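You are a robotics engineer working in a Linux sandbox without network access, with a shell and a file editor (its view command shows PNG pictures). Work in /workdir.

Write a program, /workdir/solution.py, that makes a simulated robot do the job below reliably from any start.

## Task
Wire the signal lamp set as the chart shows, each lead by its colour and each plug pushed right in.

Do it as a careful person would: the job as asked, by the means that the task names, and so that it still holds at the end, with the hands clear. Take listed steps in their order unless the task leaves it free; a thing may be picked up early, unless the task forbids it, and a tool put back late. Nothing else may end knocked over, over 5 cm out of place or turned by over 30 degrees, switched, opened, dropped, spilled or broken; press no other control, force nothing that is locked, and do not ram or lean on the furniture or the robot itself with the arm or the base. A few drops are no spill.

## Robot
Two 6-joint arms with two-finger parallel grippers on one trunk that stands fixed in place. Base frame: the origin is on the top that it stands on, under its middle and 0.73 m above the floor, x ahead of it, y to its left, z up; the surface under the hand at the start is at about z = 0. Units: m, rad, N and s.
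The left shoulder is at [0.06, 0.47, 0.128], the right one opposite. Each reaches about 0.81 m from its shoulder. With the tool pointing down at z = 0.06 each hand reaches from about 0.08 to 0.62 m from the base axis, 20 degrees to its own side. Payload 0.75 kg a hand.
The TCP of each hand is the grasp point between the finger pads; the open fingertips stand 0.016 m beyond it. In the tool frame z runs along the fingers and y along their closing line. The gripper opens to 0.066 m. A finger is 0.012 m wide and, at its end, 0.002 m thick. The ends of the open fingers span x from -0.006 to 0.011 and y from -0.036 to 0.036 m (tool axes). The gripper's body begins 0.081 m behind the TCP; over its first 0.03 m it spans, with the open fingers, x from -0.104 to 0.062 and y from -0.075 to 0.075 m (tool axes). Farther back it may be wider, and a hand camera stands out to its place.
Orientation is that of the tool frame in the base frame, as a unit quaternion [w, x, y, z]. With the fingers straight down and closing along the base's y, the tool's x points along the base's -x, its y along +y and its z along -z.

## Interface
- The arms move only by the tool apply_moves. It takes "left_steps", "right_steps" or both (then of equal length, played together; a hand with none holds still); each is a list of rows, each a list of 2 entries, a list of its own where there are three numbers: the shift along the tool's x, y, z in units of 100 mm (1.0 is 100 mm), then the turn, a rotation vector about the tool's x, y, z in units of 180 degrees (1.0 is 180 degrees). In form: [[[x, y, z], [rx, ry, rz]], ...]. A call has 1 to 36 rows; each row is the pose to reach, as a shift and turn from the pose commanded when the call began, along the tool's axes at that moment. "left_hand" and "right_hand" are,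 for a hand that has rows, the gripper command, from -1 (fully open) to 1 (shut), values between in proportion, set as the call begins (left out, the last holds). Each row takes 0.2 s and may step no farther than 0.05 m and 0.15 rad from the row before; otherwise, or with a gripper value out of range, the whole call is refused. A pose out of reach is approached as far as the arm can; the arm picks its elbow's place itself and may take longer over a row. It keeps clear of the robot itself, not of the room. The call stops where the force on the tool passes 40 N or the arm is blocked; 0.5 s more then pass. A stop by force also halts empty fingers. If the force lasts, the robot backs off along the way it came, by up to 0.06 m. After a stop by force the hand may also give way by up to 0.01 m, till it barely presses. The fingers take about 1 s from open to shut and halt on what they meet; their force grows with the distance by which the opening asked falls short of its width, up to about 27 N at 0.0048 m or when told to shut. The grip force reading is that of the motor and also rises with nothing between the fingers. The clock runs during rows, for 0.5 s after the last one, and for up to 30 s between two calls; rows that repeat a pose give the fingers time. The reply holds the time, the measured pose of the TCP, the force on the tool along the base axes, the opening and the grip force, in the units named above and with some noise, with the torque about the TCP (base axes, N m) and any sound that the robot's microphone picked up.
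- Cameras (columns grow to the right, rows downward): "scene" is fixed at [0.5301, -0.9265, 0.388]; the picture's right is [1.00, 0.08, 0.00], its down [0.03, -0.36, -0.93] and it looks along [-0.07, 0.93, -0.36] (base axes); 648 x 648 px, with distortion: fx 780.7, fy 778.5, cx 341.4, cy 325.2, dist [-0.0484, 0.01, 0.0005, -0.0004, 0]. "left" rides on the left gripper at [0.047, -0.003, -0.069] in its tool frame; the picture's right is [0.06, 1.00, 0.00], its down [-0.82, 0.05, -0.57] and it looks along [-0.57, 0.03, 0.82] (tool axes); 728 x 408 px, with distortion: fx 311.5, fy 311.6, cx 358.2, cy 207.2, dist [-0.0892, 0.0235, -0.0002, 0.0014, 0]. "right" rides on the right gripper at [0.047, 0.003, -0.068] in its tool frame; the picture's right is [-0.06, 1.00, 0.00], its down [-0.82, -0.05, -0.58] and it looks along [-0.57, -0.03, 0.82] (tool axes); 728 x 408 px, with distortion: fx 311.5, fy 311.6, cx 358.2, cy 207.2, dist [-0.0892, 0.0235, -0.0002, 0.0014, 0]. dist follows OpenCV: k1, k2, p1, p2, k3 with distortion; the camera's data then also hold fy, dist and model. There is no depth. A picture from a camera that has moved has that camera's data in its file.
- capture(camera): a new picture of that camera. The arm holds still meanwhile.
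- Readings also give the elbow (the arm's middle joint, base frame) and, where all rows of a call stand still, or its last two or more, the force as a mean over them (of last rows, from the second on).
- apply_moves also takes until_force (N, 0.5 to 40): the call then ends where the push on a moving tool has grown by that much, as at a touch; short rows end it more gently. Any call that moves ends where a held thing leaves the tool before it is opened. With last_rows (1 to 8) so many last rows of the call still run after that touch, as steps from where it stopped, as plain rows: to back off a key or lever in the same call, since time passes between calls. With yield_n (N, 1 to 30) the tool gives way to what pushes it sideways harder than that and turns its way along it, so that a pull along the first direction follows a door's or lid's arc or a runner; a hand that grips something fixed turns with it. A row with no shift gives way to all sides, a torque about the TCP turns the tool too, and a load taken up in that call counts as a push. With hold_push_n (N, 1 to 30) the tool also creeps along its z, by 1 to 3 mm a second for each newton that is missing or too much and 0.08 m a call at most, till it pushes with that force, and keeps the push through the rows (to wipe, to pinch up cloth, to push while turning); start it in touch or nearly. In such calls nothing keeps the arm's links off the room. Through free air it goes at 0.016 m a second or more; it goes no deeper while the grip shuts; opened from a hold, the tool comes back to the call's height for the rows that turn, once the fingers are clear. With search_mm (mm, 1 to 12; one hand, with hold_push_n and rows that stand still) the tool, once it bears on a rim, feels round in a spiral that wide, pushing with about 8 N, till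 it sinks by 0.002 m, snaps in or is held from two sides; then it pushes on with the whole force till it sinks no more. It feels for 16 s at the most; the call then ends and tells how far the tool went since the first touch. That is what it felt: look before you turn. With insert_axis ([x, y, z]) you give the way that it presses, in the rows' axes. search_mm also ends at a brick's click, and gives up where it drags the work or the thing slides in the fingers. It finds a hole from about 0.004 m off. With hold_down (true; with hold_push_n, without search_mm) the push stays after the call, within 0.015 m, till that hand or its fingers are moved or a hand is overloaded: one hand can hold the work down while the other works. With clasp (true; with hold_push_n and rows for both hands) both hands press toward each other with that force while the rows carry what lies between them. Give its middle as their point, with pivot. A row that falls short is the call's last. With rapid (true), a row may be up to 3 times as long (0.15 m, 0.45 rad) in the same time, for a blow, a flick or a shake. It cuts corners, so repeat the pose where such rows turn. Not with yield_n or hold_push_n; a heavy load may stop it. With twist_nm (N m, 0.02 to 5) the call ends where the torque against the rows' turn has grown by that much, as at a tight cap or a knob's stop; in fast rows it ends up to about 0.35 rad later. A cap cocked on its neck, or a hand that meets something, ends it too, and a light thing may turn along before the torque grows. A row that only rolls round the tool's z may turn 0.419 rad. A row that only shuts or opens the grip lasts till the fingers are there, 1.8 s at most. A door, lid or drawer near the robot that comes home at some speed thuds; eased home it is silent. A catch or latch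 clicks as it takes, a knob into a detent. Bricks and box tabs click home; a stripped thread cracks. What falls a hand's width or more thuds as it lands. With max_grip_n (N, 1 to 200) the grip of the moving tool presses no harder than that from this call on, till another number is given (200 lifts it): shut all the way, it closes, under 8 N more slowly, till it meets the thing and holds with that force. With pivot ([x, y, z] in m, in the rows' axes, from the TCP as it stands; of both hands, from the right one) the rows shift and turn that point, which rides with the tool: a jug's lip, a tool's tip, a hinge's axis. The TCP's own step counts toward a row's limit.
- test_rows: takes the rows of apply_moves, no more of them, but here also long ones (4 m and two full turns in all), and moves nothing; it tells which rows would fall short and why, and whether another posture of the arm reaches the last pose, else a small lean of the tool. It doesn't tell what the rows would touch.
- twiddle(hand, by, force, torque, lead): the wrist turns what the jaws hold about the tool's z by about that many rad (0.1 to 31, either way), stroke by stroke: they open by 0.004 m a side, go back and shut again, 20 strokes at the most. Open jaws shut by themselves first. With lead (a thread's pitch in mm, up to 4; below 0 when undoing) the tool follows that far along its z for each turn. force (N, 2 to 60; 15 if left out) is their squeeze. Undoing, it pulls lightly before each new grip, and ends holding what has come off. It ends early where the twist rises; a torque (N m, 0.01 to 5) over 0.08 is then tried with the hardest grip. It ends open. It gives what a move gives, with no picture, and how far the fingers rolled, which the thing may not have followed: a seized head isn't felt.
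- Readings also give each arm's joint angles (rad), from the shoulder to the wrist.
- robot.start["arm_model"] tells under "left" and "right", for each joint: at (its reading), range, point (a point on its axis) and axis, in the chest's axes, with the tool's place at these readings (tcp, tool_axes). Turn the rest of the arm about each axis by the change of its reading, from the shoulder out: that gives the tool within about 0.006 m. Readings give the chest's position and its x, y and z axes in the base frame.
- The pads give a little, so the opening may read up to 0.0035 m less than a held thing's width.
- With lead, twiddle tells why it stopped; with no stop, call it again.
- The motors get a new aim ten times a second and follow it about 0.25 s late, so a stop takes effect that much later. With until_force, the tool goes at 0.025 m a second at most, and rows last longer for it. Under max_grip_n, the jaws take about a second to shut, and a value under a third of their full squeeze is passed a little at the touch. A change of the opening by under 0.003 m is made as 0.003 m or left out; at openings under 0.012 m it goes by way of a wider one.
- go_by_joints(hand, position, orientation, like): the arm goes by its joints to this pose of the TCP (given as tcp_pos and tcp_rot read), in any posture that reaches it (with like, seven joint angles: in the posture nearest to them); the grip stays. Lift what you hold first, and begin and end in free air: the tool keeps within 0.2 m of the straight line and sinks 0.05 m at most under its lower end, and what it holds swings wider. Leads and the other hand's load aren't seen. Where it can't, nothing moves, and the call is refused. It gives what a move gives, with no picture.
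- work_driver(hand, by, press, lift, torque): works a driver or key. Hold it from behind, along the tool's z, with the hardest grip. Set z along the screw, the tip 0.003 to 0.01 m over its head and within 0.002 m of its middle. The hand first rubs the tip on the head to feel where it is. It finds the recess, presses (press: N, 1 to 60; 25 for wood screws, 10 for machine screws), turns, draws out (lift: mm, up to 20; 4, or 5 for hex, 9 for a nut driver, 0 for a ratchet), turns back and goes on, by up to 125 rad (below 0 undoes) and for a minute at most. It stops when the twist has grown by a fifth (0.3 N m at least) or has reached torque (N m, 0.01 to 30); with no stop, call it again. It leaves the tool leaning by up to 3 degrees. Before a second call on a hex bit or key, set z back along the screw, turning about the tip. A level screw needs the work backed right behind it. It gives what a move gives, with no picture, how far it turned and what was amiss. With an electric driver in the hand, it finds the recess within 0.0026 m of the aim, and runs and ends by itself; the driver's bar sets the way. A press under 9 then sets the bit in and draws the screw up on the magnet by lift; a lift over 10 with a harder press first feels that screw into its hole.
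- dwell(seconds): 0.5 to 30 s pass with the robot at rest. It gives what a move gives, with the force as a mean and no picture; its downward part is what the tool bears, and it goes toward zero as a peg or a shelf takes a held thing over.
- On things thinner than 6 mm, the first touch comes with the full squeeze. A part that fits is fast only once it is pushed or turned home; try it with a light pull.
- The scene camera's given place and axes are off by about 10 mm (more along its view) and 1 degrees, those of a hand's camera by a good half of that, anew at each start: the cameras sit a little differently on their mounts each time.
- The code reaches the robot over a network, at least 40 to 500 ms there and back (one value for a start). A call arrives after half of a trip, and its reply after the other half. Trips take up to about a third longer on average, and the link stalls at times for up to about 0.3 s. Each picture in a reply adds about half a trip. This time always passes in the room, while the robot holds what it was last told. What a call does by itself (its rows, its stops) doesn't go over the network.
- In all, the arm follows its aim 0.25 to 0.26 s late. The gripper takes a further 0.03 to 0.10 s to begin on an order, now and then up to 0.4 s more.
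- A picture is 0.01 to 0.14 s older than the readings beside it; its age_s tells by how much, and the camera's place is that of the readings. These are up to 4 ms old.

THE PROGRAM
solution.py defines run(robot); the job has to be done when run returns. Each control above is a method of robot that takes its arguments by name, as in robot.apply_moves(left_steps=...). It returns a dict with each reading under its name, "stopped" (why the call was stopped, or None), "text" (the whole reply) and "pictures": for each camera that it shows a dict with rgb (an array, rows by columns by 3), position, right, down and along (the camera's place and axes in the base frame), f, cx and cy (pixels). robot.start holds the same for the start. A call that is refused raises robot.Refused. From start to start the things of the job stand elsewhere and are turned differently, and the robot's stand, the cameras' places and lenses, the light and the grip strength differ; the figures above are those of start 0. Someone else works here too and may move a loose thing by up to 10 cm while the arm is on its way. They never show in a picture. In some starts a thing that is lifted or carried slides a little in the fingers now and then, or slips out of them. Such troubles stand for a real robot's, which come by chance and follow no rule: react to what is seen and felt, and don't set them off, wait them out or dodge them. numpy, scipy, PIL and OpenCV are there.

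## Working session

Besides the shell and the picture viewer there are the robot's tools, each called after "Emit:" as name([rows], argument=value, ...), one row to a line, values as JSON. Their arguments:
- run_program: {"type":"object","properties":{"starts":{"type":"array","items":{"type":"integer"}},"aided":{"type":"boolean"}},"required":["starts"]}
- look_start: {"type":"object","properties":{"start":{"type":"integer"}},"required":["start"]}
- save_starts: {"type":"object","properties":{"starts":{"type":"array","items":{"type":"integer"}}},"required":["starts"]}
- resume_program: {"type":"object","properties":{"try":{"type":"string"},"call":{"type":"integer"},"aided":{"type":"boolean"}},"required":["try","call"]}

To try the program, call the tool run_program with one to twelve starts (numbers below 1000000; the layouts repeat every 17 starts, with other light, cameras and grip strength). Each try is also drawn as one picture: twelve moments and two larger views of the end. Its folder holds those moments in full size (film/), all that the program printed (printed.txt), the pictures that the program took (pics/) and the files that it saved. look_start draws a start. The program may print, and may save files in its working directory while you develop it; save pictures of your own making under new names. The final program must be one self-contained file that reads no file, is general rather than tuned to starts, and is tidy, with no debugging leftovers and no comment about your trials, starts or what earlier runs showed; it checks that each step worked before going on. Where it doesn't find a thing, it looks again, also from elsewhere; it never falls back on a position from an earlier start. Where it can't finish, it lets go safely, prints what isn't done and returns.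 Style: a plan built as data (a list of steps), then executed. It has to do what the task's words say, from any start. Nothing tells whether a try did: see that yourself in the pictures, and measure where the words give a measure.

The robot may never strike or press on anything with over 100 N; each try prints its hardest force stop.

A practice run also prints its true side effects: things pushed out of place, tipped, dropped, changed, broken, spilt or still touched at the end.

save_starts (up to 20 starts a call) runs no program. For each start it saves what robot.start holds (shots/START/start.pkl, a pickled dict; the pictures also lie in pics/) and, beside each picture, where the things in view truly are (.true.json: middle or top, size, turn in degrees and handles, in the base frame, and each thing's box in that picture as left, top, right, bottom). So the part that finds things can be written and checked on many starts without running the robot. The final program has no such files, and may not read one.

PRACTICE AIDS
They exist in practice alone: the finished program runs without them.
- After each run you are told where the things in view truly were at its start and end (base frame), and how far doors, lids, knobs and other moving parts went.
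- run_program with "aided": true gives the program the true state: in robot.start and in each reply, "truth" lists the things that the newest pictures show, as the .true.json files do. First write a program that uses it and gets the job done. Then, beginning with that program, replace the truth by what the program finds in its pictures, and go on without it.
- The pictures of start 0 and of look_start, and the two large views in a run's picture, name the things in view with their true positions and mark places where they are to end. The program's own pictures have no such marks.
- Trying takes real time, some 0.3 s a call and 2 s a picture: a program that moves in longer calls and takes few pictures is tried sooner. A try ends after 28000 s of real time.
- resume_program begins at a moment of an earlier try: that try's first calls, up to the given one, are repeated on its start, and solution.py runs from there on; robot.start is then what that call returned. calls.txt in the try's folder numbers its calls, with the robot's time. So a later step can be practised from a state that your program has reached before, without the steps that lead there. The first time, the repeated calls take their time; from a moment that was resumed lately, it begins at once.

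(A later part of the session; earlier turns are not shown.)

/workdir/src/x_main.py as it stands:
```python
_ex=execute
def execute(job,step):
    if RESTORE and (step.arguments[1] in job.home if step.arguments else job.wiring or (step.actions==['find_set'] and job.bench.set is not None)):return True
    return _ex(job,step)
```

View /workdir/v/a.png

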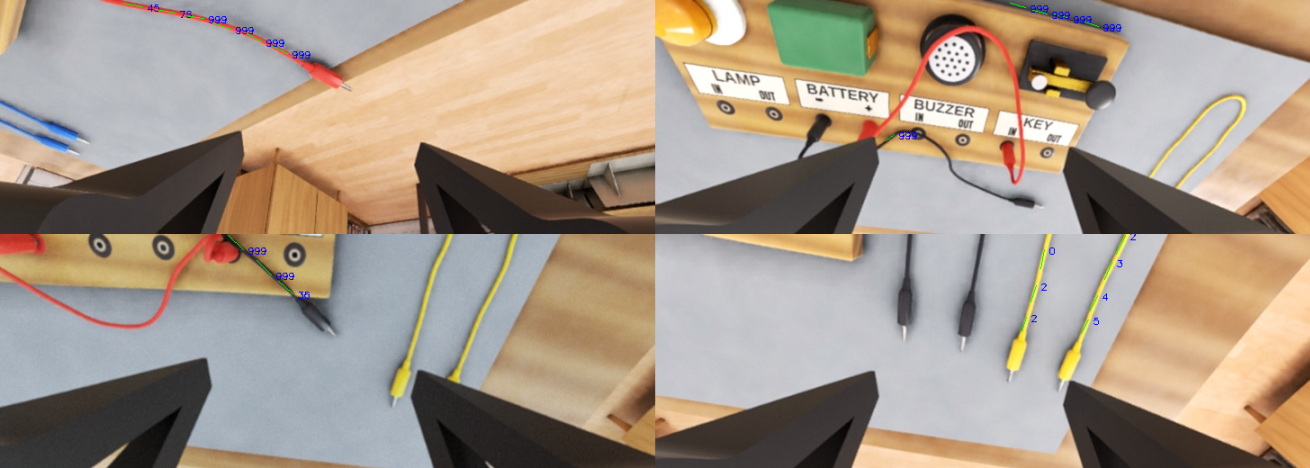

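```bash
cd /workdir && wc -l src/*.py && cat build.py
```

```text
  256 src/a_base.py
  219 src/b_see.py
  227 src/c_plug.py
  171 src/d_hand.py
  122 src/e_bench.py
  547 src/f_job.py
   90 src/x_log.py
    4 src/x_main.py
 1636 total
# usage: build.py [final] | [RUN CALL] ; dev build adds logging (notes.txt, log.pkl, states.pkl), RUN CALL restores the state for resume
import sys,glob,pickle,os
s=''.join(open(f).read() for f in sorted(glob.glob('src/[a-w]_*.py')))
if sys.argv[1:]!=['final']:
    s+=open('src/x_log.py').read()
    if os.path.exists('src/x_main.py'): s+=open('src/x_main.py').read()
    if sys.argv[1:]:
        d=sorted(glob.glob(f'runs/{sys.argv[1].replace(":","_start")}*'))[0];n=int(sys.argv[2])
        s+='RESTORE=%s\nAT=%d\n'%(pickle.load(open(d+'/states.pkl','rb'))[n],n)
compile(s,'s','exec');open('solution.py','w').write(s)
```

```bash
cd /workdir && cat src/f_job.py | sed -n 1,420p
```

```text
# ------------------------------------------------------------------ the job

COLOURS = ("red", "black", "yellow", "blue")
FRONT, REAR = 0.023, 0.040      # how far from its tip a plug is held to pass it on, and to plug it in
SLEEVE = 0.055                  # and to push it home, bearing on the end of its body
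LANE = [0.05, 0.22], [0.16, 0.21]       # along the row of sockets, how far ahead the plugs are carried
UPRIGHT = 30                    # the fingers' angle to a plug that is ready to go in
ASIDE, NARROW = 0.032, 0.023    # openings round a plug
CORD = 0.36
SOCKET_NAMES = ("LAMP IN", "LAMP OUT", "BATTERY -", "BATTERY +", "BUZZER IN", "BUZZER OUT", "KEY IN", "KEY OUT")


def across(heading):
    """The closing line of a hand that leans toward a heading with its camera below."""
    return aim(heading, 0)[:, 1]


class Job:
    def __init__(self, robot):
        self.robot = robot
        self.hands = [Hand(robot, "left"), Hand(robot, "right")]
        self.bench = Bench(self.hands)
        self.wiring = None                                  # each socket's colour
        self.lying = {colour: [] for colour in COLOURS}     # loose plugs, as last seen
        self.home = set()                                   # sockets whose plug has snapped in
        self.mistaken = []                                  # places where a plug seemed to lie, but didn't
        self.scene_frame = None                             # the scene camera's true pose

    def other(self, hand):
        return self.hands[1 - self.hands.index(hand)]

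    def holder(self):
        return next((hand for hand in self.hands if hand.held), None)

    def scene(self):
        return View(self.robot.capture(camera="scene")["pictures"]["scene"], self.scene_frame)

    def park(self, hand):
        rest = pose([0.42, 0.42 * hand.sign, 0.22], aim(0, 10))
        if np.linalg.norm(hand.tool[:3, 3] - rest[:3, 3]) > 0.04:
            hand.travel(rest)

    # --- looking round

    def viewpoint(self, hand, point, distance):
        """A pose from which the hand's camera sees a point beside its fingertips, or None."""
        options = []
        toward = heading_of(point - hand.linkage.shoulder)
        sight = hand.mount[:3, 3] + distance * unit([-0.25, 0, 1])
        for heading, tilt in grid([0, toward], np.arange(-10, 41, 5)):
            tool = put(sight, point, aim(heading, tilt))
            options.append((abs(tilt) + 0.1 * abs(heading) + self.bench.strain(hand, tool, OPEN), tool))
        return cheapest(options)

    def overlook(self, hand):
        """Finds the set anew from above with one hand's camera."""
        for x, y, tilt in ((0.39, 0.16, 8), (0.44, 0.14, 18), (0.36, 0.2, -2), (0.42, 0.05, 22), (0.48, 0.2, 0)):
            hand.travel(hand.linkage.drawn_in(pose([x, y * hand.sign, 0.24], aim(-10 * hand.sign, tilt))))
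            if self.bench.observe(hand, hand.look(learn_mount=hand.width > 0.06), widely=True):
                return
        raise Trouble(f"the {hand.side} hand's camera does not find the set")

    def find_set(self):
        for hand in self.hands:
            self.park(hand)
        for hand in self.hands:
            self.overlook(hand)
            for y, z, heading, tilt in ((0.2, 0.15, 85, 10), (0.13, 0.13, 50, 28)):
                place = carry(self.bench.set, [0.06, y * hand.sign, z])
                hand.travel(hand.linkage.drawn_in(pose(place, aim(-heading * hand.sign, tilt))))
                self.bench.observe(hand, hand.look(learn_mount=True))
            self.park(hand)

    def align(self, view):
        """Puts the scene camera's pose right by its view of the set."""
        frames = slid(self.bench.set, span(0.08, 0.01), span(0.125, 0.0125), span(0.07, 0.07))
        sighting = find_face(view, SET_FACE, frames)
        if sighting:
            self.scene_frame = view.frame = self.bench.set @ inverse(sighting.frame) @ view.frame
        return view

    def chart_views(self):
        yield self.align(self.scene())
        yield View(self.robot.start["pictures"]["scene"], self.scene_frame)
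        for x, y, z, heading, tilt in ((0.42, 0.22, 0.22, 130, 75), (0.48, 0.28, 0.16, 110, 75), (0.42, 0.28, 0.28, 110, 60)):
            for hand in self.hands:
                hand.move(pose([x, y * hand.sign, z], aim(-heading * hand.sign, tilt)))
                view = hand.look()
                self.park(hand)
                yield view

    def read_chart(self):
        """Reads each socket's colour off the chart, from as many views as that takes."""
        behind = self.bench.set @ pose([-0.16, 0, 0])
        frames = slid(behind, span(0.12, 0.015), span(0.27, 0.015), span(0.35, 0.07))
        dots = [None] * len(SOCKETS)
        for view in self.chart_views():
            sighting = find_face(view, CHART_FACE, frames, tries=6)
            if sighting:
                dots = [new or old for new, old in zip(read_dots(view, sighting.frame), dots)]
            if all(dots.count(colour) == 2 for colour in COLOURS):
                self.wiring, self.bench.chart = dots, sighting.frame
                return
        raise Trouble("the chart could not be read")

    def lying_about(self, view, find, colour, radius):
        """What a finder sees of a lead, lying on the board or on the set; the clearest first."""
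        for index in self.bench.filled:
            hide_plug(view, self.bench.seated(index))
        found = []
        for top in (BOARD_Z, SET_Z):
            for part in find(view, colour, top + radius):
                place = carry(inverse(self.bench.set), part.middle)
                on_set, off_board = outside(place, [[0, 0]], SET_HALF) < 0, outside(place, [BOARD_MIDDLE], BOARD_HALF)
                mistakes = sum(np.linalg.norm(part.middle - other) < 0.02 for other in self.mistaken)
                part.score -= 0.08 * on_set + 0.1 * (off_board > 0) + 0.15 * mistakes
                if on_set == (top == SET_Z) and off_board < 0.12 and outside(place, BLOCKS[:4, :2], BLOCKS[:4, 2:4]) > 0.005:
                    found.append(part)
        return sorted(found, key=lambda part: -part.score)

    def loose_plugs(self, view, colour):
        loose = 2 - list(self.bench.filled.values()).count(colour)
        return self.lying_about(view, find_plugs, colour, BODY_RADIUS)[:loose] if loose else []

    def board_views(self, likely):
        """Views of the board from above, of some likely places first."""
        rest = [carry(self.bench.set, [x, y * side, BOARD_Z])
                for x, y in ((0.14, 0.3), (0.13, 0.09), (0.0, 0.3), (0.02, 0.1)) for side in (1, -1)]
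        for place in likely + rest:
            hand = self.hands[int(place[1] < 0)]
            tool = self.viewpoint(hand, place, 0.27)
            if tool is not None:
                self.park(self.other(hand))
                hand.travel(tool, width=OPEN)
                view = hand.look()
                self.bench.observe(hand, view)
                yield view

    def seek(self, colour):
        """Looks over the board, where the lead was last seen first, till a loose plug shows."""
        view, before = self.scene(), self.lying[colour]
        self.lying = {each: self.loose_plugs(view, each) for each in COLOURS}
        best = []
        for number, view in enumerate(self.board_views([plug.middle for plug in self.lying[colour] + before])):
            best = max(self.loose_plugs(view, colour), best, key=lambda plugs: plugs[0].score if plugs else 0)
            if best and best[0].score > 0.72 - 0.03 * number:
                break
        self.lying[colour] = [plug for plug in best if plug.score > max(best[0].score - 0.2, 0.45)]

    # --- choosing poses

    def plugging(self, hand, socket, held):
        """The cost and closing line with which a hand best pushes a held plug into a socket."""
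        options = []
        for heading in np.arange(20, 96, 7.5):
            line = self.bench.set[:3, :3] @ across(-heading * hand.sign)
            home, over = (holding(self.bench.seated(socket, gap), line, held) for gap in (-PIN, 0.02))
            cost = self.bench.strain(hand, home, 0.02, socket) + self.bench.strain(hand, over, 0.012, socket)
            hidden = socket + hand.sign in self.bench.filled or socket + 2 * hand.sign in self.bench.filled
            options.append((cost + 0.1 * abs(heading - 57) + 0.6 * hidden * max(heading - 50, 0), line))
        return min(options, key=lambda option: option[0])

    def suits(self, hand, socket):
        """Whether a hand gets at a socket with ease, or at least as well as the other."""
        own, others = (self.plugging(each, socket, gripped(REAR, UPRIGHT))[0] for each in (hand, self.other(hand)))
        return own <= max(others, 8)

    def picking(self, hand, plug, from_tip, wish):
        """The cost and pose with which a hand best takes a lying plug, near a wished angle."""
        options = []
        for angle, lean, skew in grid(np.arange(55, 116, 5), span(24, 8), span(16, 8)):
            axis = turn(np.radians(skew) * UP) @ unit(plug.axis * LEVEL)
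            line = turn(np.radians(lean) * axis) @ np.cross(axis, UP)
            taken = Plug(plug.at(from_tip) + (from_tip - BODY_MIDDLE) * axis, axis)
            options.append((0.4 * abs(angle - wish) + 0.025 * lean ** 2 + 0.06 * skew ** 2,
                            holding(taken, line, gripped(from_tip, angle))))
        return thriftiest(options, lambda tool: self.bench.strain(hand, tool, ASIDE))

    def tether(self, colour, point):
        """A cost for taking a plug to a point while the lead's other end is plugged in."""
        spans = [np.linalg.norm(self.bench.seated(index).at(PLUG_END) - point)
                 for index, filled in self.bench.filled.items() if filled == colour]
        return 0.01 * max(1000 * (max(spans, default=0) - 0.68 * CORD), 0) ** 2

    # --- the steps for one plug

    def check_grip(self, hand, colour):
        """Looks at the plug in the fingers and at the set. Tells whether the set was seen."""
        view = hand.look()
        view.frame = hand.mount
        hand.held = find_held(view, colour, hand.held)
        view.frame = hand.tool @ hand.mount
        return self.bench.observe(hand, view)

    def pinch(self, hand, tool, ground, force=200):
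        """Comes down round a lying thing and closes the fingers with their tips on the ground."""
        hand.move(pose(0.02 * UP) @ tool, step=0.012)
        hand.settle(PAD, carry(tool, PAD) + 0.012 * UP, 0.0015, tries=2)
        lowest = carry(tool, gripper_hull(NARROW)[:4])[:, 2].min()
        hand.move(pose((ground - lowest) * UP) @ tool, step=0.005, width=NARROW, touching=True)
        hand.shove(PAD, carry(tool, PAD), 3)
        hand.grip(0, force)

    def fetch(self, colour, socket):
        """Takes a lead lightly by its cord and draws it out onto the open board."""
        bench, likely = self.bench, [plug.middle for plug in self.lying[colour]]
        end = (likely + [bench.socket(socket)])[0]
        for view in self.board_views(likely):
            options = [(400 * abs(np.linalg.norm(piece.middle - end) - 0.06) - 60 * piece.score,
                        (hand, Plug(piece.middle, piece.axis * np.sign(piece.axis @ (piece.middle - hand.linkage.shoulder)))))
                       for piece in self.lying_about(view, find_cords, colour, CORD_RADIUS)[:20] for hand in self.hands
                       if np.linalg.norm(piece.middle - hand.linkage.shoulder) < 0.74]
            choice = thriftiest(options, lambda choice: self.picking(*choice, BODY_MIDDLE, 70)[0])[1]
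            if choice is not None:
                break
        else:
            raise Trouble(f"no part of the {colour} lead can be taken")
        hand, piece = choice
        self.mistaken.append(piece.middle)
        tool = self.picking(hand, piece, BODY_MIDDLE, 70)[1]
        self.park(self.other(hand))
        hand.travel(hand.raised(tool, piece.middle[2] + 0.05), width=ASIDE)
        self.pinch(hand, tool, piece.middle[2] - CORD_RADIUS, force=2.5)
        taken, end = carry(inverse(bench.set), [piece.middle, end])
        way = ([0.16, 0.28 * hand.sign, 0] - end) * LEVEL
        goal = np.clip(taken + unit(way) * np.clip(np.linalg.norm(way), 0.1, 0.18), [0.12, -0.38, 0], [0.22, 0.38, 1])
        hand.move(hand.raised(hand.tool, taken[2] + 0.025),
                  hand.leaned(put(PAD, carry(bench.set, goal + 0.025 * UP), tool[:3, :3])), step=0.012)
        hand.grip(ASIDE)
        hand.move(hand.raised(hand.tool, 0.12))

    def choose_plug(self, colour, socket):
        """The hand, plug and hold for a socket. A plug that is hidden or lies badly is drawn out first."""
        for most in (50, 70, 100, 200):
            self.seek(colour)
            options = []
            for hand in self.hands:
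                from_tip, wish, extra = (REAR, 55, 0) if self.suits(hand, socket) else (FRONT, 80, 25)
                for plug in self.lying[colour]:
                    cost, tool = self.picking(hand, plug, from_tip, wish)
                    if cost < most:
                        nearness = 300 * np.linalg.norm(plug.middle - self.bench.socket(socket))
                        options.append((cost + extra + nearness, (hand, plug, from_tip, tool)))
            if options:
                return cheapest(options)
            self.fetch(colour, socket)
        raise Trouble(f"no hand can take the {colour} plug")

    def pick(self, colour, socket):
        if self.holder() or socket in self.bench.filled:
            return
        hand, plug, from_tip, tool = self.choose_plug(colour, socket)
        self.park(self.other(hand))
        hand.travel(hand.linkage.drawn_in(pose(0.02 * UP) @ tool @ pose([0, 0, -0.04])), width=ASIDE)
        near = [(np.linalg.norm(seen.middle - plug.middle), seen) for seen in self.loose_plugs(hand.look(), colour)
                if angle_between(seen.axis, plug.axis) < 25]
        seen = cheapest(option for option in near if option[0] < 0.025)
        if seen is None:
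            self.mistaken.append(plug.middle)
            raise Trouble(f"the {colour} plug is not where it was seen")
        self.lying[colour].remove(plug)
        tool, plug = pose(seen.at(from_tip) - plug.at(from_tip)) @ tool, seen
        self.pinch(hand, tool, plug.middle[2] - BODY_RADIUS)
        if not 0.009 < hand.width < 0.0135:
            hand.grip(ASIDE)
            raise Trouble(f"the fingers missed the {colour} plug")
        hand.held = gripped(from_tip, plug.moved(inverse(hand.tool)).angle)
        hand.move(hand.raised(hand.tool, plug.middle[2] + 0.07))
        self.check_grip(hand, colour)

    def free_spot(self, hand, colour, poses):
        """The best place and heading on the board for a hand to work at; poses gives what it needs."""
        options = []
        here = carry(hand.tool, PAD)
        for x, y in grid(np.arange(0.11, 0.24, 0.03), np.arange(0.08, 0.41, 0.04) * hand.sign):
            spot = carry(self.bench.set, [x, y, BOARD_Z])
            crowd = min((np.linalg.norm(plug.middle - spot) for plugs in self.lying.values() for plug in plugs), default=1)
            cost = 30 * np.linalg.norm(spot - here) + 1000 * max(0.055 - crowd, 0) + self.tether(colour, spot + 0.1 * UP)
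            options += [(cost + 0.05 * abs(heading - 60), (spot, -heading * hand.sign)) for heading in range(-75, 106, 15)]
        choice = thriftiest(options, lambda choice: sum(self.bench.strain(hand, tool, 0.02) for tool in poses(*choice)))[1]
        if choice is None:
            raise Trouble("there is no free place on the board")
        return poses(*choice)

    def swing(self, hand, colour):
        """Stands the plug on its pin and swings the hand up round it, holding it lightly."""
        def poses(spot, heading):
            axis = aim(heading, np.clip(64 - hand.held.angle, -6, 4))[:, 2]
            return [holding(Plug(spot - BODY_MIDDLE * axis, axis), across(heading), held)
                    for held in (hand.held, gripped(hand.held.from_tip(PAD), UPRIGHT))]

        tool = self.free_spot(hand, colour, poses)[0]
        hand.travel(pose(0.025 * UP) @ tool, height=0.12)
        hand.move(pose(0.002 * UP) @ tool, step=0.008)
        hand.bear_down(4, [hand.command] * 8, width=0, max_grip_n=10)
        standing, whole = hand.held.moved(hand.tool), np.radians(hand.held.angle - UPRIGHT + 5)
        for _ in range(3):
            first = hand.command
            hand.bear_down(5, [nudge([0, 0, 0, *first[:3, 1] * whole * k / 18], carry(first, PAD)) @ first
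                               for k in range(1, 7)])
        hand.grip(0)
        hand.held = gripped(hand.held.from_tip(PAD) - 0.002, standing.moved(inverse(hand.tool)).angle)
        hand.move(hand.raised(hand.tool, 0.09))
        self.check_grip(hand, colour)

    def lay_down(self, hand, colour):
        def poses(spot, heading):
            lying = Plug(spot + (BODY_RADIUS + 0.004) * UP, aim(heading, 90)[:, 2])
            return [holding(lying, -across(heading), gripped(BODY_MIDDLE, np.clip(hand.held.angle, 55, 110)))]

        tool = self.free_spot(hand, colour, poses)[0]
        lowest = min(carry(tool, hand.held.at(place))[2] for place in (0, PLUG_END))
        tool[2, 3] += max(BOARD_Z + 0.006 - lowest, 0)
        hand.travel(pose(0.025 * UP) @ tool)
        hand.move(tool, step=0.006, touching=True)
        self.lying[colour].append(hand.held.moved(hand.tool))
        hand.let_go(ASIDE)
        hand.move(hand.raised(hand.tool, 0.1))

    def bring(self, hand, colour, tool):
        """Carries a plug along the front of the board, which keeps its cord ahead of the sockets."""
        first, last = (carry(inverse(self.bench.set) @ each, PAD)[1] for each in (hand.tool, tool))
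        stops = [hand.raised(hand.tool, 0.1)]
        for share in np.linspace(0, 1, int(abs(first - last) / 0.08) + 1, endpoint=False):
            y = first + share * (last - first)
            place = carry(self.bench.set, [np.interp(abs(y), *LANE), y, 0.12])
            between = hand.linkage.between(hand.tool, tool, share)
            q = hand.linkage.joints(hand.leaned(put(PAD, place, between[:3, :3])))
            if self.tether(colour, place) < 1:
                stops.append(hand.linkage.tool([*q[:5], hand.linkage.joints(between)[5]]))
        hand.move(*(stop for stop in stops if hand.slack(stop) > 0), tool)

    def meeting(self, giver, taker, colour, socket, wanted):
        """The giver's pose for a handover ahead of the set, the taker coming from the plug's other side."""
        options = []
        ahead = carry(self.bench.set, SOCKETS[socket] + [0.11, 0, 0.07])
        for x, y, z, heading, tilt, lean in grid(np.arange(0.42, 0.61, 0.02), span(0.12, 0.03), [0.12, 0.15, 0.18],
                                                 [75, 90, 105], [35, 45, 55], [0, 15, 30]):
            place = np.array([x, y, z])
            cost = (np.abs(place - ahead) @ [150, 40, 50] + 0.1 * abs(tilt - 40) + 0.1 * lean
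                    + self.tether(colour, place + 0.02 * UP))
            options.append((cost, put(PAD, place, turn([0, -np.radians(lean), 0]) @ aim(-heading * taker.sign, tilt))))

        def giving(taking):
            return holding(wanted.moved(taking), -taking[:3, 1], giver.held)

        taking = thriftiest(options, lambda tool: self.bench.strain(taker, tool, 0.045)
                            + self.bench.strain(giver, giving(tool), 0.04))[1]
        if taking is None:
            raise Trouble("the hands cannot meet")
        return giving(taking)

    def hand_over(self, giver, taker, colour, socket):
        wanted = gripped(max(REAR, giver.held.from_tip(PAD) + 0.015), UPRIGHT, 0.001)
        self.park(taker)
        self.bring(giver, colour, self.meeting(giver, taker, colour, socket, wanted))
        self.check_grip(giver, colour)

        def taking(back):
            return holding(giver.held.moved(giver.tool), -giver.tool[:3, 1], wanted) @ pose([0, 0, -back])

        taker.move(taker.linkage.drawn_in(taking(0.12)), taking(0.04), width=0.045)
        self.bench.observe(taker, taker.look())
        taker.move(taking(0.008), step=0.012)
        taker.settle(PAD, carry(taking(0), PAD), 0.001)
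        taker.grip(0)
        if not 0.009 < taker.width < 0.0135:
            taker.grip(0.045)
            taker.move(taking(0.1))
            raise Trouble("the other hand missed the plug")
        passed = giver.held.moved(inverse(taker.tool) @ giver.tool)
        taker.held = gripped(passed.from_tip(PAD), passed.angle)
        giver.let_go(0.04)
        giver.move(giver.tool @ pose([0, 0, -0.1]))
        self.park(giver)
        self.check_grip(taker, colour)

    def make_upright(self, colour, socket):
        """Gets the plug into the hand that is to plug it in, held by its rear and nearly along the fingers."""
        if socket in self.bench.filled:
            return
        for _ in range(4):
            hand = self.holder()
            suits, from_tip = self.suits(hand, socket), hand.held.from_tip(PAD)
            if not suits and from_tip < 0.029 and hand.held.angle > 48:
                self.hand_over(hand, self.other(hand), colour, socket)
            elif not (suits and 0.027 < from_tip < 0.048 and 8 < hand.held.angle < 78):
                break
            elif hand.held.angle > UPRIGHT + 11:
                self.swing(hand, colour)
            elif np.isfinite(self.plugging(hand, socket, hand.held)[0]):
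                return
        self.lay_down(self.holder(), colour)
        raise Trouble("the plug sat badly in the fingers")

    def enter(self, hand, colour, socket, line, looks):
        """Lowers the pin into the socket's mouth, and tells whether it went in.

        The hand comes in on a slant, so that no joint has to turn back against its friction.
        """
        bench = self.bench
        inward = unit((hand.linkage.shoulder - bench.socket(socket)) * LEVEL)
        slant = UP + 0.35 * inward + 0.35 * hand.sign * np.cross(inward, UP)
        for away in looks:
            hand.move(pose(away * slant) @ holding(bench.seated(socket, 0.002), line, hand.held), step=0.01)
            bench.filled.pop(socket, None)
            if not self.check_grip(hand, colour):
                raise Trouble("the sockets are not to be seen")
        tip, mouth = hand.held.at(0), bench.socket(socket)
        hand.shift(tip, mouth + 0.002 * UP + 0.004 * slant)
        hand.settle(tip, mouth + 0.002 * UP, 0.0012, tries=2)
        if np.linalg.norm(carry(hand.tool, tip) - mouth) > 0.008:
            raise Trouble("the way to the socket is blocked")
        bench.filled[socket] = colour
        for push in (2, 5):
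            hand.shove(tip, mouth, push)
        held = hand.held
        self.check_grip(hand, colour)
```

```bash
cd /workdir && sed -n 420,547p src/f_job.py; cat src/d_hand.py
```

```text
        self.check_grip(hand, colour)
        seen, hand.held = carry(hand.tool, hand.held.at(0)), held
        return carry(hand.tool, tip)[2] < SET_Z - 0.0025 and np.linalg.norm((seen - bench.socket(socket)) * LEVEL) < 0.004

    def press_in(self, hand, socket, pushes):
        """Pushes the plug straight down, harder each time, till it snaps home or the fingers slide."""
        from_tip, snaps = hand.held.from_tip(PAD), hand.snaps
        point = hand.held.at(from_tip)
        outward = unit((self.bench.socket(socket) - hand.linkage.shoulder) * LEVEL)
        for push, sway in zip(pushes, (0, 0, 0, 0, -1, 1, 0, -1.5, 1.5, 0)):
            hand.shove(point, self.bench.socket(socket) + 0.001 * sway * outward, push)
            if hand.snaps > snaps:
                self.home.add(socket)
            if socket in self.home or carry(hand.tool, point)[2] < self.bench.seated(socket).at(from_tip)[2] - 0.003:
                break
        hand.let_up()
        self.bench.loosen(0.001)

    def plug_in(self, colour, socket):
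        """Comes in low from the front and puts the plug in far enough for it to stand."""
        hand, bench = self.holder(), self.bench
        if socket in bench.filled:
            return
        line = self.plugging(hand, socket, hand.held)[1]
        self.park(self.other(hand))
        self.bring(hand, colour, hand.leaned(pose(0.08 * bench.set[:3, 0]) @ holding(bench.seated(socket, 0.02), line, hand.held)))
        if not any(self.enter(hand, colour, socket, line, looks) for looks in [(0.018, 0.009)] + [(0.009,)] * 4):
            del bench.filled[socket]
            raise Trouble("the pin did not find the socket")
        self.press_in(hand, socket, (7, 9, 11, 13))
        hand.let_go(0.02)

    def push_home(self, colour, socket):
        """Takes the standing plug by its sleeve, which bears a harder push than its smooth body does."""
        bench = self.bench
        sleeve = bench.seated(socket, -0.0115).at(SLEEVE)
        hand = min(self.hands, key=lambda hand: np.linalg.norm(carry(hand.tool, PAD) - sleeve))
        if socket not in self.home:
            if np.linalg.norm(carry(hand.tool, PAD) - sleeve) > 0.05:
                hand = self.return_to(colour, socket)
            hand.settle(PAD, bench.seated(socket, -0.0115).at(SLEEVE), 0.002, tries=2)
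            hand.grip(0)
            if hand.width < 0.003:
                raise Trouble("the fingers missed the standing plug")
            hand.held = bench.seated(socket, -0.0115).moved(inverse(hand.tool))
            self.press_in(hand, socket, (13, 17, 20, 23, 24, 25, 27, 27, 27, 30))
            hand.let_go(0.024)
        hand.move(hand.tool @ pose([0, 0, -0.06]))
        if socket not in self.home:
            raise Trouble("the plug did not snap home")
        self.park(hand)

    def return_to(self, colour, socket):
        """Brings a hand back over a socket where a plug was left standing, and makes sure that it does."""
        bench, held = self.bench, gripped(SLEEVE, UPRIGHT)
        hand = min(self.hands, key=lambda hand: self.plugging(hand, socket, held)[0])
        self.park(self.other(hand))
        hand.travel(holding(bench.seated(socket, 0.008), self.plugging(hand, socket, held)[1], held), width=ASIDE)
        if not stands(hand.look(), colour, bench.socket(socket)):
            del bench.filled[socket]
            raise Trouble("the plug does not stand in the socket")
        return hand

    def recover(self):
        """After trouble: lifts the hands, opens the empty ones and finds the set anew."""
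        for hand in self.hands:
            if hand.held and any(np.linalg.norm(hand.held.moved(hand.tool).at(0) - self.bench.seated(socket).at(0)) < PIN
                                 for socket in self.bench.filled):
                hand.held = None
            if not hand.held and hand.width < 0.02:
                hand.grip(0.024)
            hand.move(hand.raised(hand.tool, 0.12))
            if not hand.held:
                self.park(hand)
        if self.wiring:
            self.overlook(self.holder() or self.hands[0])

    def finish(self, colour):
        """Lays down what is still held and takes the hands away."""
        if self.holder():
            self.lay_down(self.holder(), colour)
        for hand in self.hands:
            self.park(hand)


# ----------------------------------------------------------------- the plan

Step = namedtuple("Step", "aim actions arguments tries")

SURVEY = [Step("find the set", ["find_set"], (), 2),
          Step("read the chart", ["read_chart"], (), 2)]


def wiring_plan(wiring):
    """Lead by lead and from the middle of the row outward; a long lead comes last, outer end first."""
    plan = []
    leads = [sorted((socket for socket, each in enumerate(wiring) if each == colour), key=lambda s: abs(s - 3.5))
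             for colour in COLOURS]
    for long in (False, True):
        for inner, outer in leads:
            if (abs(inner - outer) > 4) == long:
                plan += [Step(f"put the {wiring[socket]} plug into {SOCKET_NAMES[socket]}",
                              ["pick", "make_upright", "plug_in", "push_home"], (wiring[socket], socket), 4)
                         for socket in ((outer, inner) if long else (inner, outer))]
    return plan


def execute(job, step):
    """Carries out a step, beginning it anew after trouble. Tells whether it was done."""
    for attempt in range(step.tries):
        try:
            if attempt:
                job.recover()
            for action in step.actions:
                getattr(job, action)(*step.arguments)
            return True
        except (Trouble, job.robot.Refused) as trouble:
            print(f"Trying to {step.aim}: {trouble}")
    return False


def run(robot):
    job = Job(robot)
    if all(execute(job, step) for step in SURVEY):
        for step in wiring_plan(job.wiring):
            if not execute(job, step):
                print(f"NOT DONE: {step.aim}")
                job.finish(step.arguments[0])


# ---------------------------------------------------------------- the hands

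OPEN = 0.066
FRICTION = np.radians([0.25, 0.6, 0.45, 0.3, 0.4, 0.45])    # how far each joint trails its command
STIFFNESS = np.array([80, 220, 240, 35, 75, 15])            # of each joint, N m per rad


class Hand:
    """One arm. Poses given to it are true ones; it allows for joint offsets and friction."""

    def __init__(self, robot, side):
        self.robot, self.side, self.sign = robot, side, 1 if side == "left" else -1
        self.model = robot.start["arm_model"][side]
        self.linkage = Linkage(self.model, np.array(robot.start["chest position"]))
        self.offsets = np.zeros(6)      # true joint angles less the read ones
        self.lead = np.zeros(6)         # commanded joint angles less the read ones
        self.held = None                # the plug in the fingers, in tool axes
        self.shut_at = 0.0              # the opening at which the fingers last came to rest
        self.snaps = 0                  # how many snaps were heard while this hand moved
        self.note(robot.start)
        self.given = self.mount = inverse(self.read) @ camera_pose(self.capture())
        self.mounts = []

    def capture(self):
        return self.robot.capture(camera=self.side)["pictures"][self.side]

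    def note(self, reply):
        axes = np.eye(3)
        for axis, angle, at in zip(self.model["axis"], reply[f"{self.side}_joint angles"], self.model["at"]):
            axes = axes @ turn(np.multiply(axis, angle - at))
        axes = Rotation.from_matrix(axes @ np.transpose(self.model["tool_axes"])).as_matrix()
        self.read = pose(reply[f"{self.side}_tcp_pos"], axes)
        self.width = reply[f"{self.side}_grip_width"]
        self.force = np.array(reply[f"{self.side}_ft_force"])
        self.snaps += "snap" in reply["text"]

    def shifted(self, tool, offsets):
        q = self.linkage.joints(tool)
        return self.linkage.tool(q + offsets) @ inverse(self.linkage.tool(q)) @ tool

    @property
    def tool(self):
        return self.shifted(self.read, self.offsets)

    @property
    def command(self):
        return self.shifted(self.read, self.lead)

    def slack(self, tool):
        return min(self.linkage.slack(tool), self.linkage.slack(self.shifted(tool, -self.offsets)))

    def look(self, learn_mount=False):
        view = View(self.capture())
        if learn_mount:
            mount, share = fit_mount(view, self.given, self.width)
            if share > 0.75:
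                self.mounts.append(mount)
                axes = Rotation.from_matrix([mount[:3, :3] for mount in self.mounts]).mean().as_matrix()
                self.mount = pose(np.mean(self.mounts, axis=0)[:3, 3], axes)
        view.frame = self.tool @ self.mount
        hide_fingers(view, self.mount, self.width)
        return view

    def play(self, commands, width=None, **options):
        """Sends commanded poses as rows."""
        if width is not None:
            options[f"{self.side}_hand"] = float(1 - 2 * width / OPEN)
        poses = [self.command]
        for command in commands:
            before = poses[-1]
            step = inverse(before) @ command
            change = np.r_[step[:3, 3], turn_of(step)]
            count = int(max(np.linalg.norm(change[:3]) / 0.045, np.linalg.norm(change[3:]) / 0.14)) + 1
            poses += [before @ nudge(change * (k + 1) / count) for k in range(count)]
        for i in range(0, len(poses) - 1, 36):
            steps = [inverse(poses[i]) @ command for command in poses[i + 1:i + 37]]
            rows = [[(step[:3, 3] * 10).tolist(), (turn_of(step) / np.pi).tolist()] for step in steps]
            reply = self.robot.apply_moves(**{f"{self.side}_steps": rows}, **options)
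            self.note(reply)
            self.lead = self.linkage.joints(poses[i] @ steps[-1]) - self.linkage.joints(self.read)
            stopped = reply["stopped"] or ("out of reach" in reply["text"] and "out of reach")
            if stopped:
                self.lead = np.zeros(6)
            if self.held and self.width < self.shut_at - 0.0025:
                self.held = None
                raise Trouble("the plug slipped from the fingers")
            if stopped:
                raise Trouble(f"the {self.side} hand was stopped: {stopped}")

    def follow(self, way, touching=False, **options):
        """Goes through poses as they are read, each joint's command leading it by its friction."""
        now, lead, commands = self.linkage.joints(self.read), self.lead, []
        for tool in way + way[-1:] * 2:
            q = self.linkage.joints(tool)
            lead = np.clip(lead + 8 * (q - now), -FRICTION, FRICTION)
            commands.append(self.shifted(tool, lead))
            now = q
        self.play(commands, **options)
        if not touching:
            self.lead = lead

    def line(self, first, last, step):
        """Poses along a way: straight where it is short, else as the joints turn evenly."""
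        whole, turning = inverse(first) @ last, np.abs(self.linkage.joints(last) - self.linkage.joints(first))
        change = np.r_[whole[:3, 3], turn_of(whole)]
        count = int(max(np.linalg.norm(change[:3]) / step, np.linalg.norm(change[3:]) / 0.09,
                        turning.max() / 0.1)) + 1
        return [first @ nudge(change * k / count) if turning.max() < 0.6
                else self.linkage.between(first, last, k / count) for k in range(1, count)] + [last]

    def move(self, *tools, step=0.025, **options):
        stops = [self.read] + [self.shifted(tool, -self.offsets) for tool in tools]
        self.follow([tool for leg in zip(stops, stops[1:]) for tool in self.line(*leg, step)], **options)

    def raised(self, tool, height):
        """The pose with the fingertips at least that high, drawn in as the reach asks."""
        rise = height - carry(tool, PAD)[2]
        return self.linkage.drawn_in(pose(rise * UP) @ tool) if rise > 0 else tool

    def leaned(self, tool):
        """The pose, leaned about the fingertips toward the shoulder as far as the reach asks."""
        tip = carry(tool, PAD)
        hinge = unit(np.cross(tip - self.linkage.shoulder, UP))
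        leans = [nudge([0, 0, 0, *hinge * angle], tip) @ tool for angle in np.radians(np.arange(0, 61, 5))]
        return cheapest((np.linalg.norm(carry(lean, PAD) - tip) + 0.001 * number + 0.1 * max(3 - self.slack(lean), 0), lean)
                        for number, lean in enumerate(map(self.linkage.drawn_in, leans)))

    def travel(self, tool, height=0.16, **options):
        """Goes up, across and down."""
        self.move(self.raised(self.tool, height), self.raised(tool, height), tool, **options)

    def trace(self, point, places, **options):
        """Takes a point of the tool through places close by, the wrist's joints staying as they are."""
        levers = self.linkage.levers(self.linkage.joints(self.read), point)[:3]
        changes = (places - carry(self.tool, point)) @ np.linalg.inv(levers)
        self.follow([self.shifted(self.read, np.r_[change, 0, 0, 0]) for change in changes], **options)

    def shift(self, point, place):
        """Eases a point of the tool to a place close by."""
        self.trace(point, place + np.linspace(0.8, 0, 5)[:, None] ** 2 * (carry(self.tool, point) - place))

    def settle(self, point, place, within, tries=3):
        for _ in range(tries):
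            if np.linalg.norm(place - carry(self.tool, point)) > within:
                self.shift(point, place)

    def grip(self, width, force=200):
        self.play([self.command], width, max_grip_n=force)
        self.shut_at = self.width

    def let_go(self, width):
        self.held = None
        self.grip(width)

    def let_up(self):
        """Stops bearing on what the fingers touch."""
        self.play([self.read] * 2)

    def shove(self, point, place, push):
        """Pushes down with a force while steering a point of the tool to stay over a place."""
        levers = self.linkage.levers(self.linkage.joints(self.read), point)
        way = (place - carry(self.tool, point)) * LEVEL - 0.001 * UP
        change = np.r_[way @ np.linalg.inv(levers[:3]), 0, 0, 0]
        lead = np.clip(4 * change, -FRICTION, FRICTION) - push * levers @ UP / STIFFNESS
        self.play([self.shifted(self.read, change + lead)] * 3)

    def bear_down(self, force, commands, **options):
        self.play(commands, hold_push_n=force, insert_axis=(-self.command[2, :3]).tolist(), **options)
        self.lead = self.linkage.levers(self.linkage.joints(self.read)) @ -self.force / STIFFNESS
```

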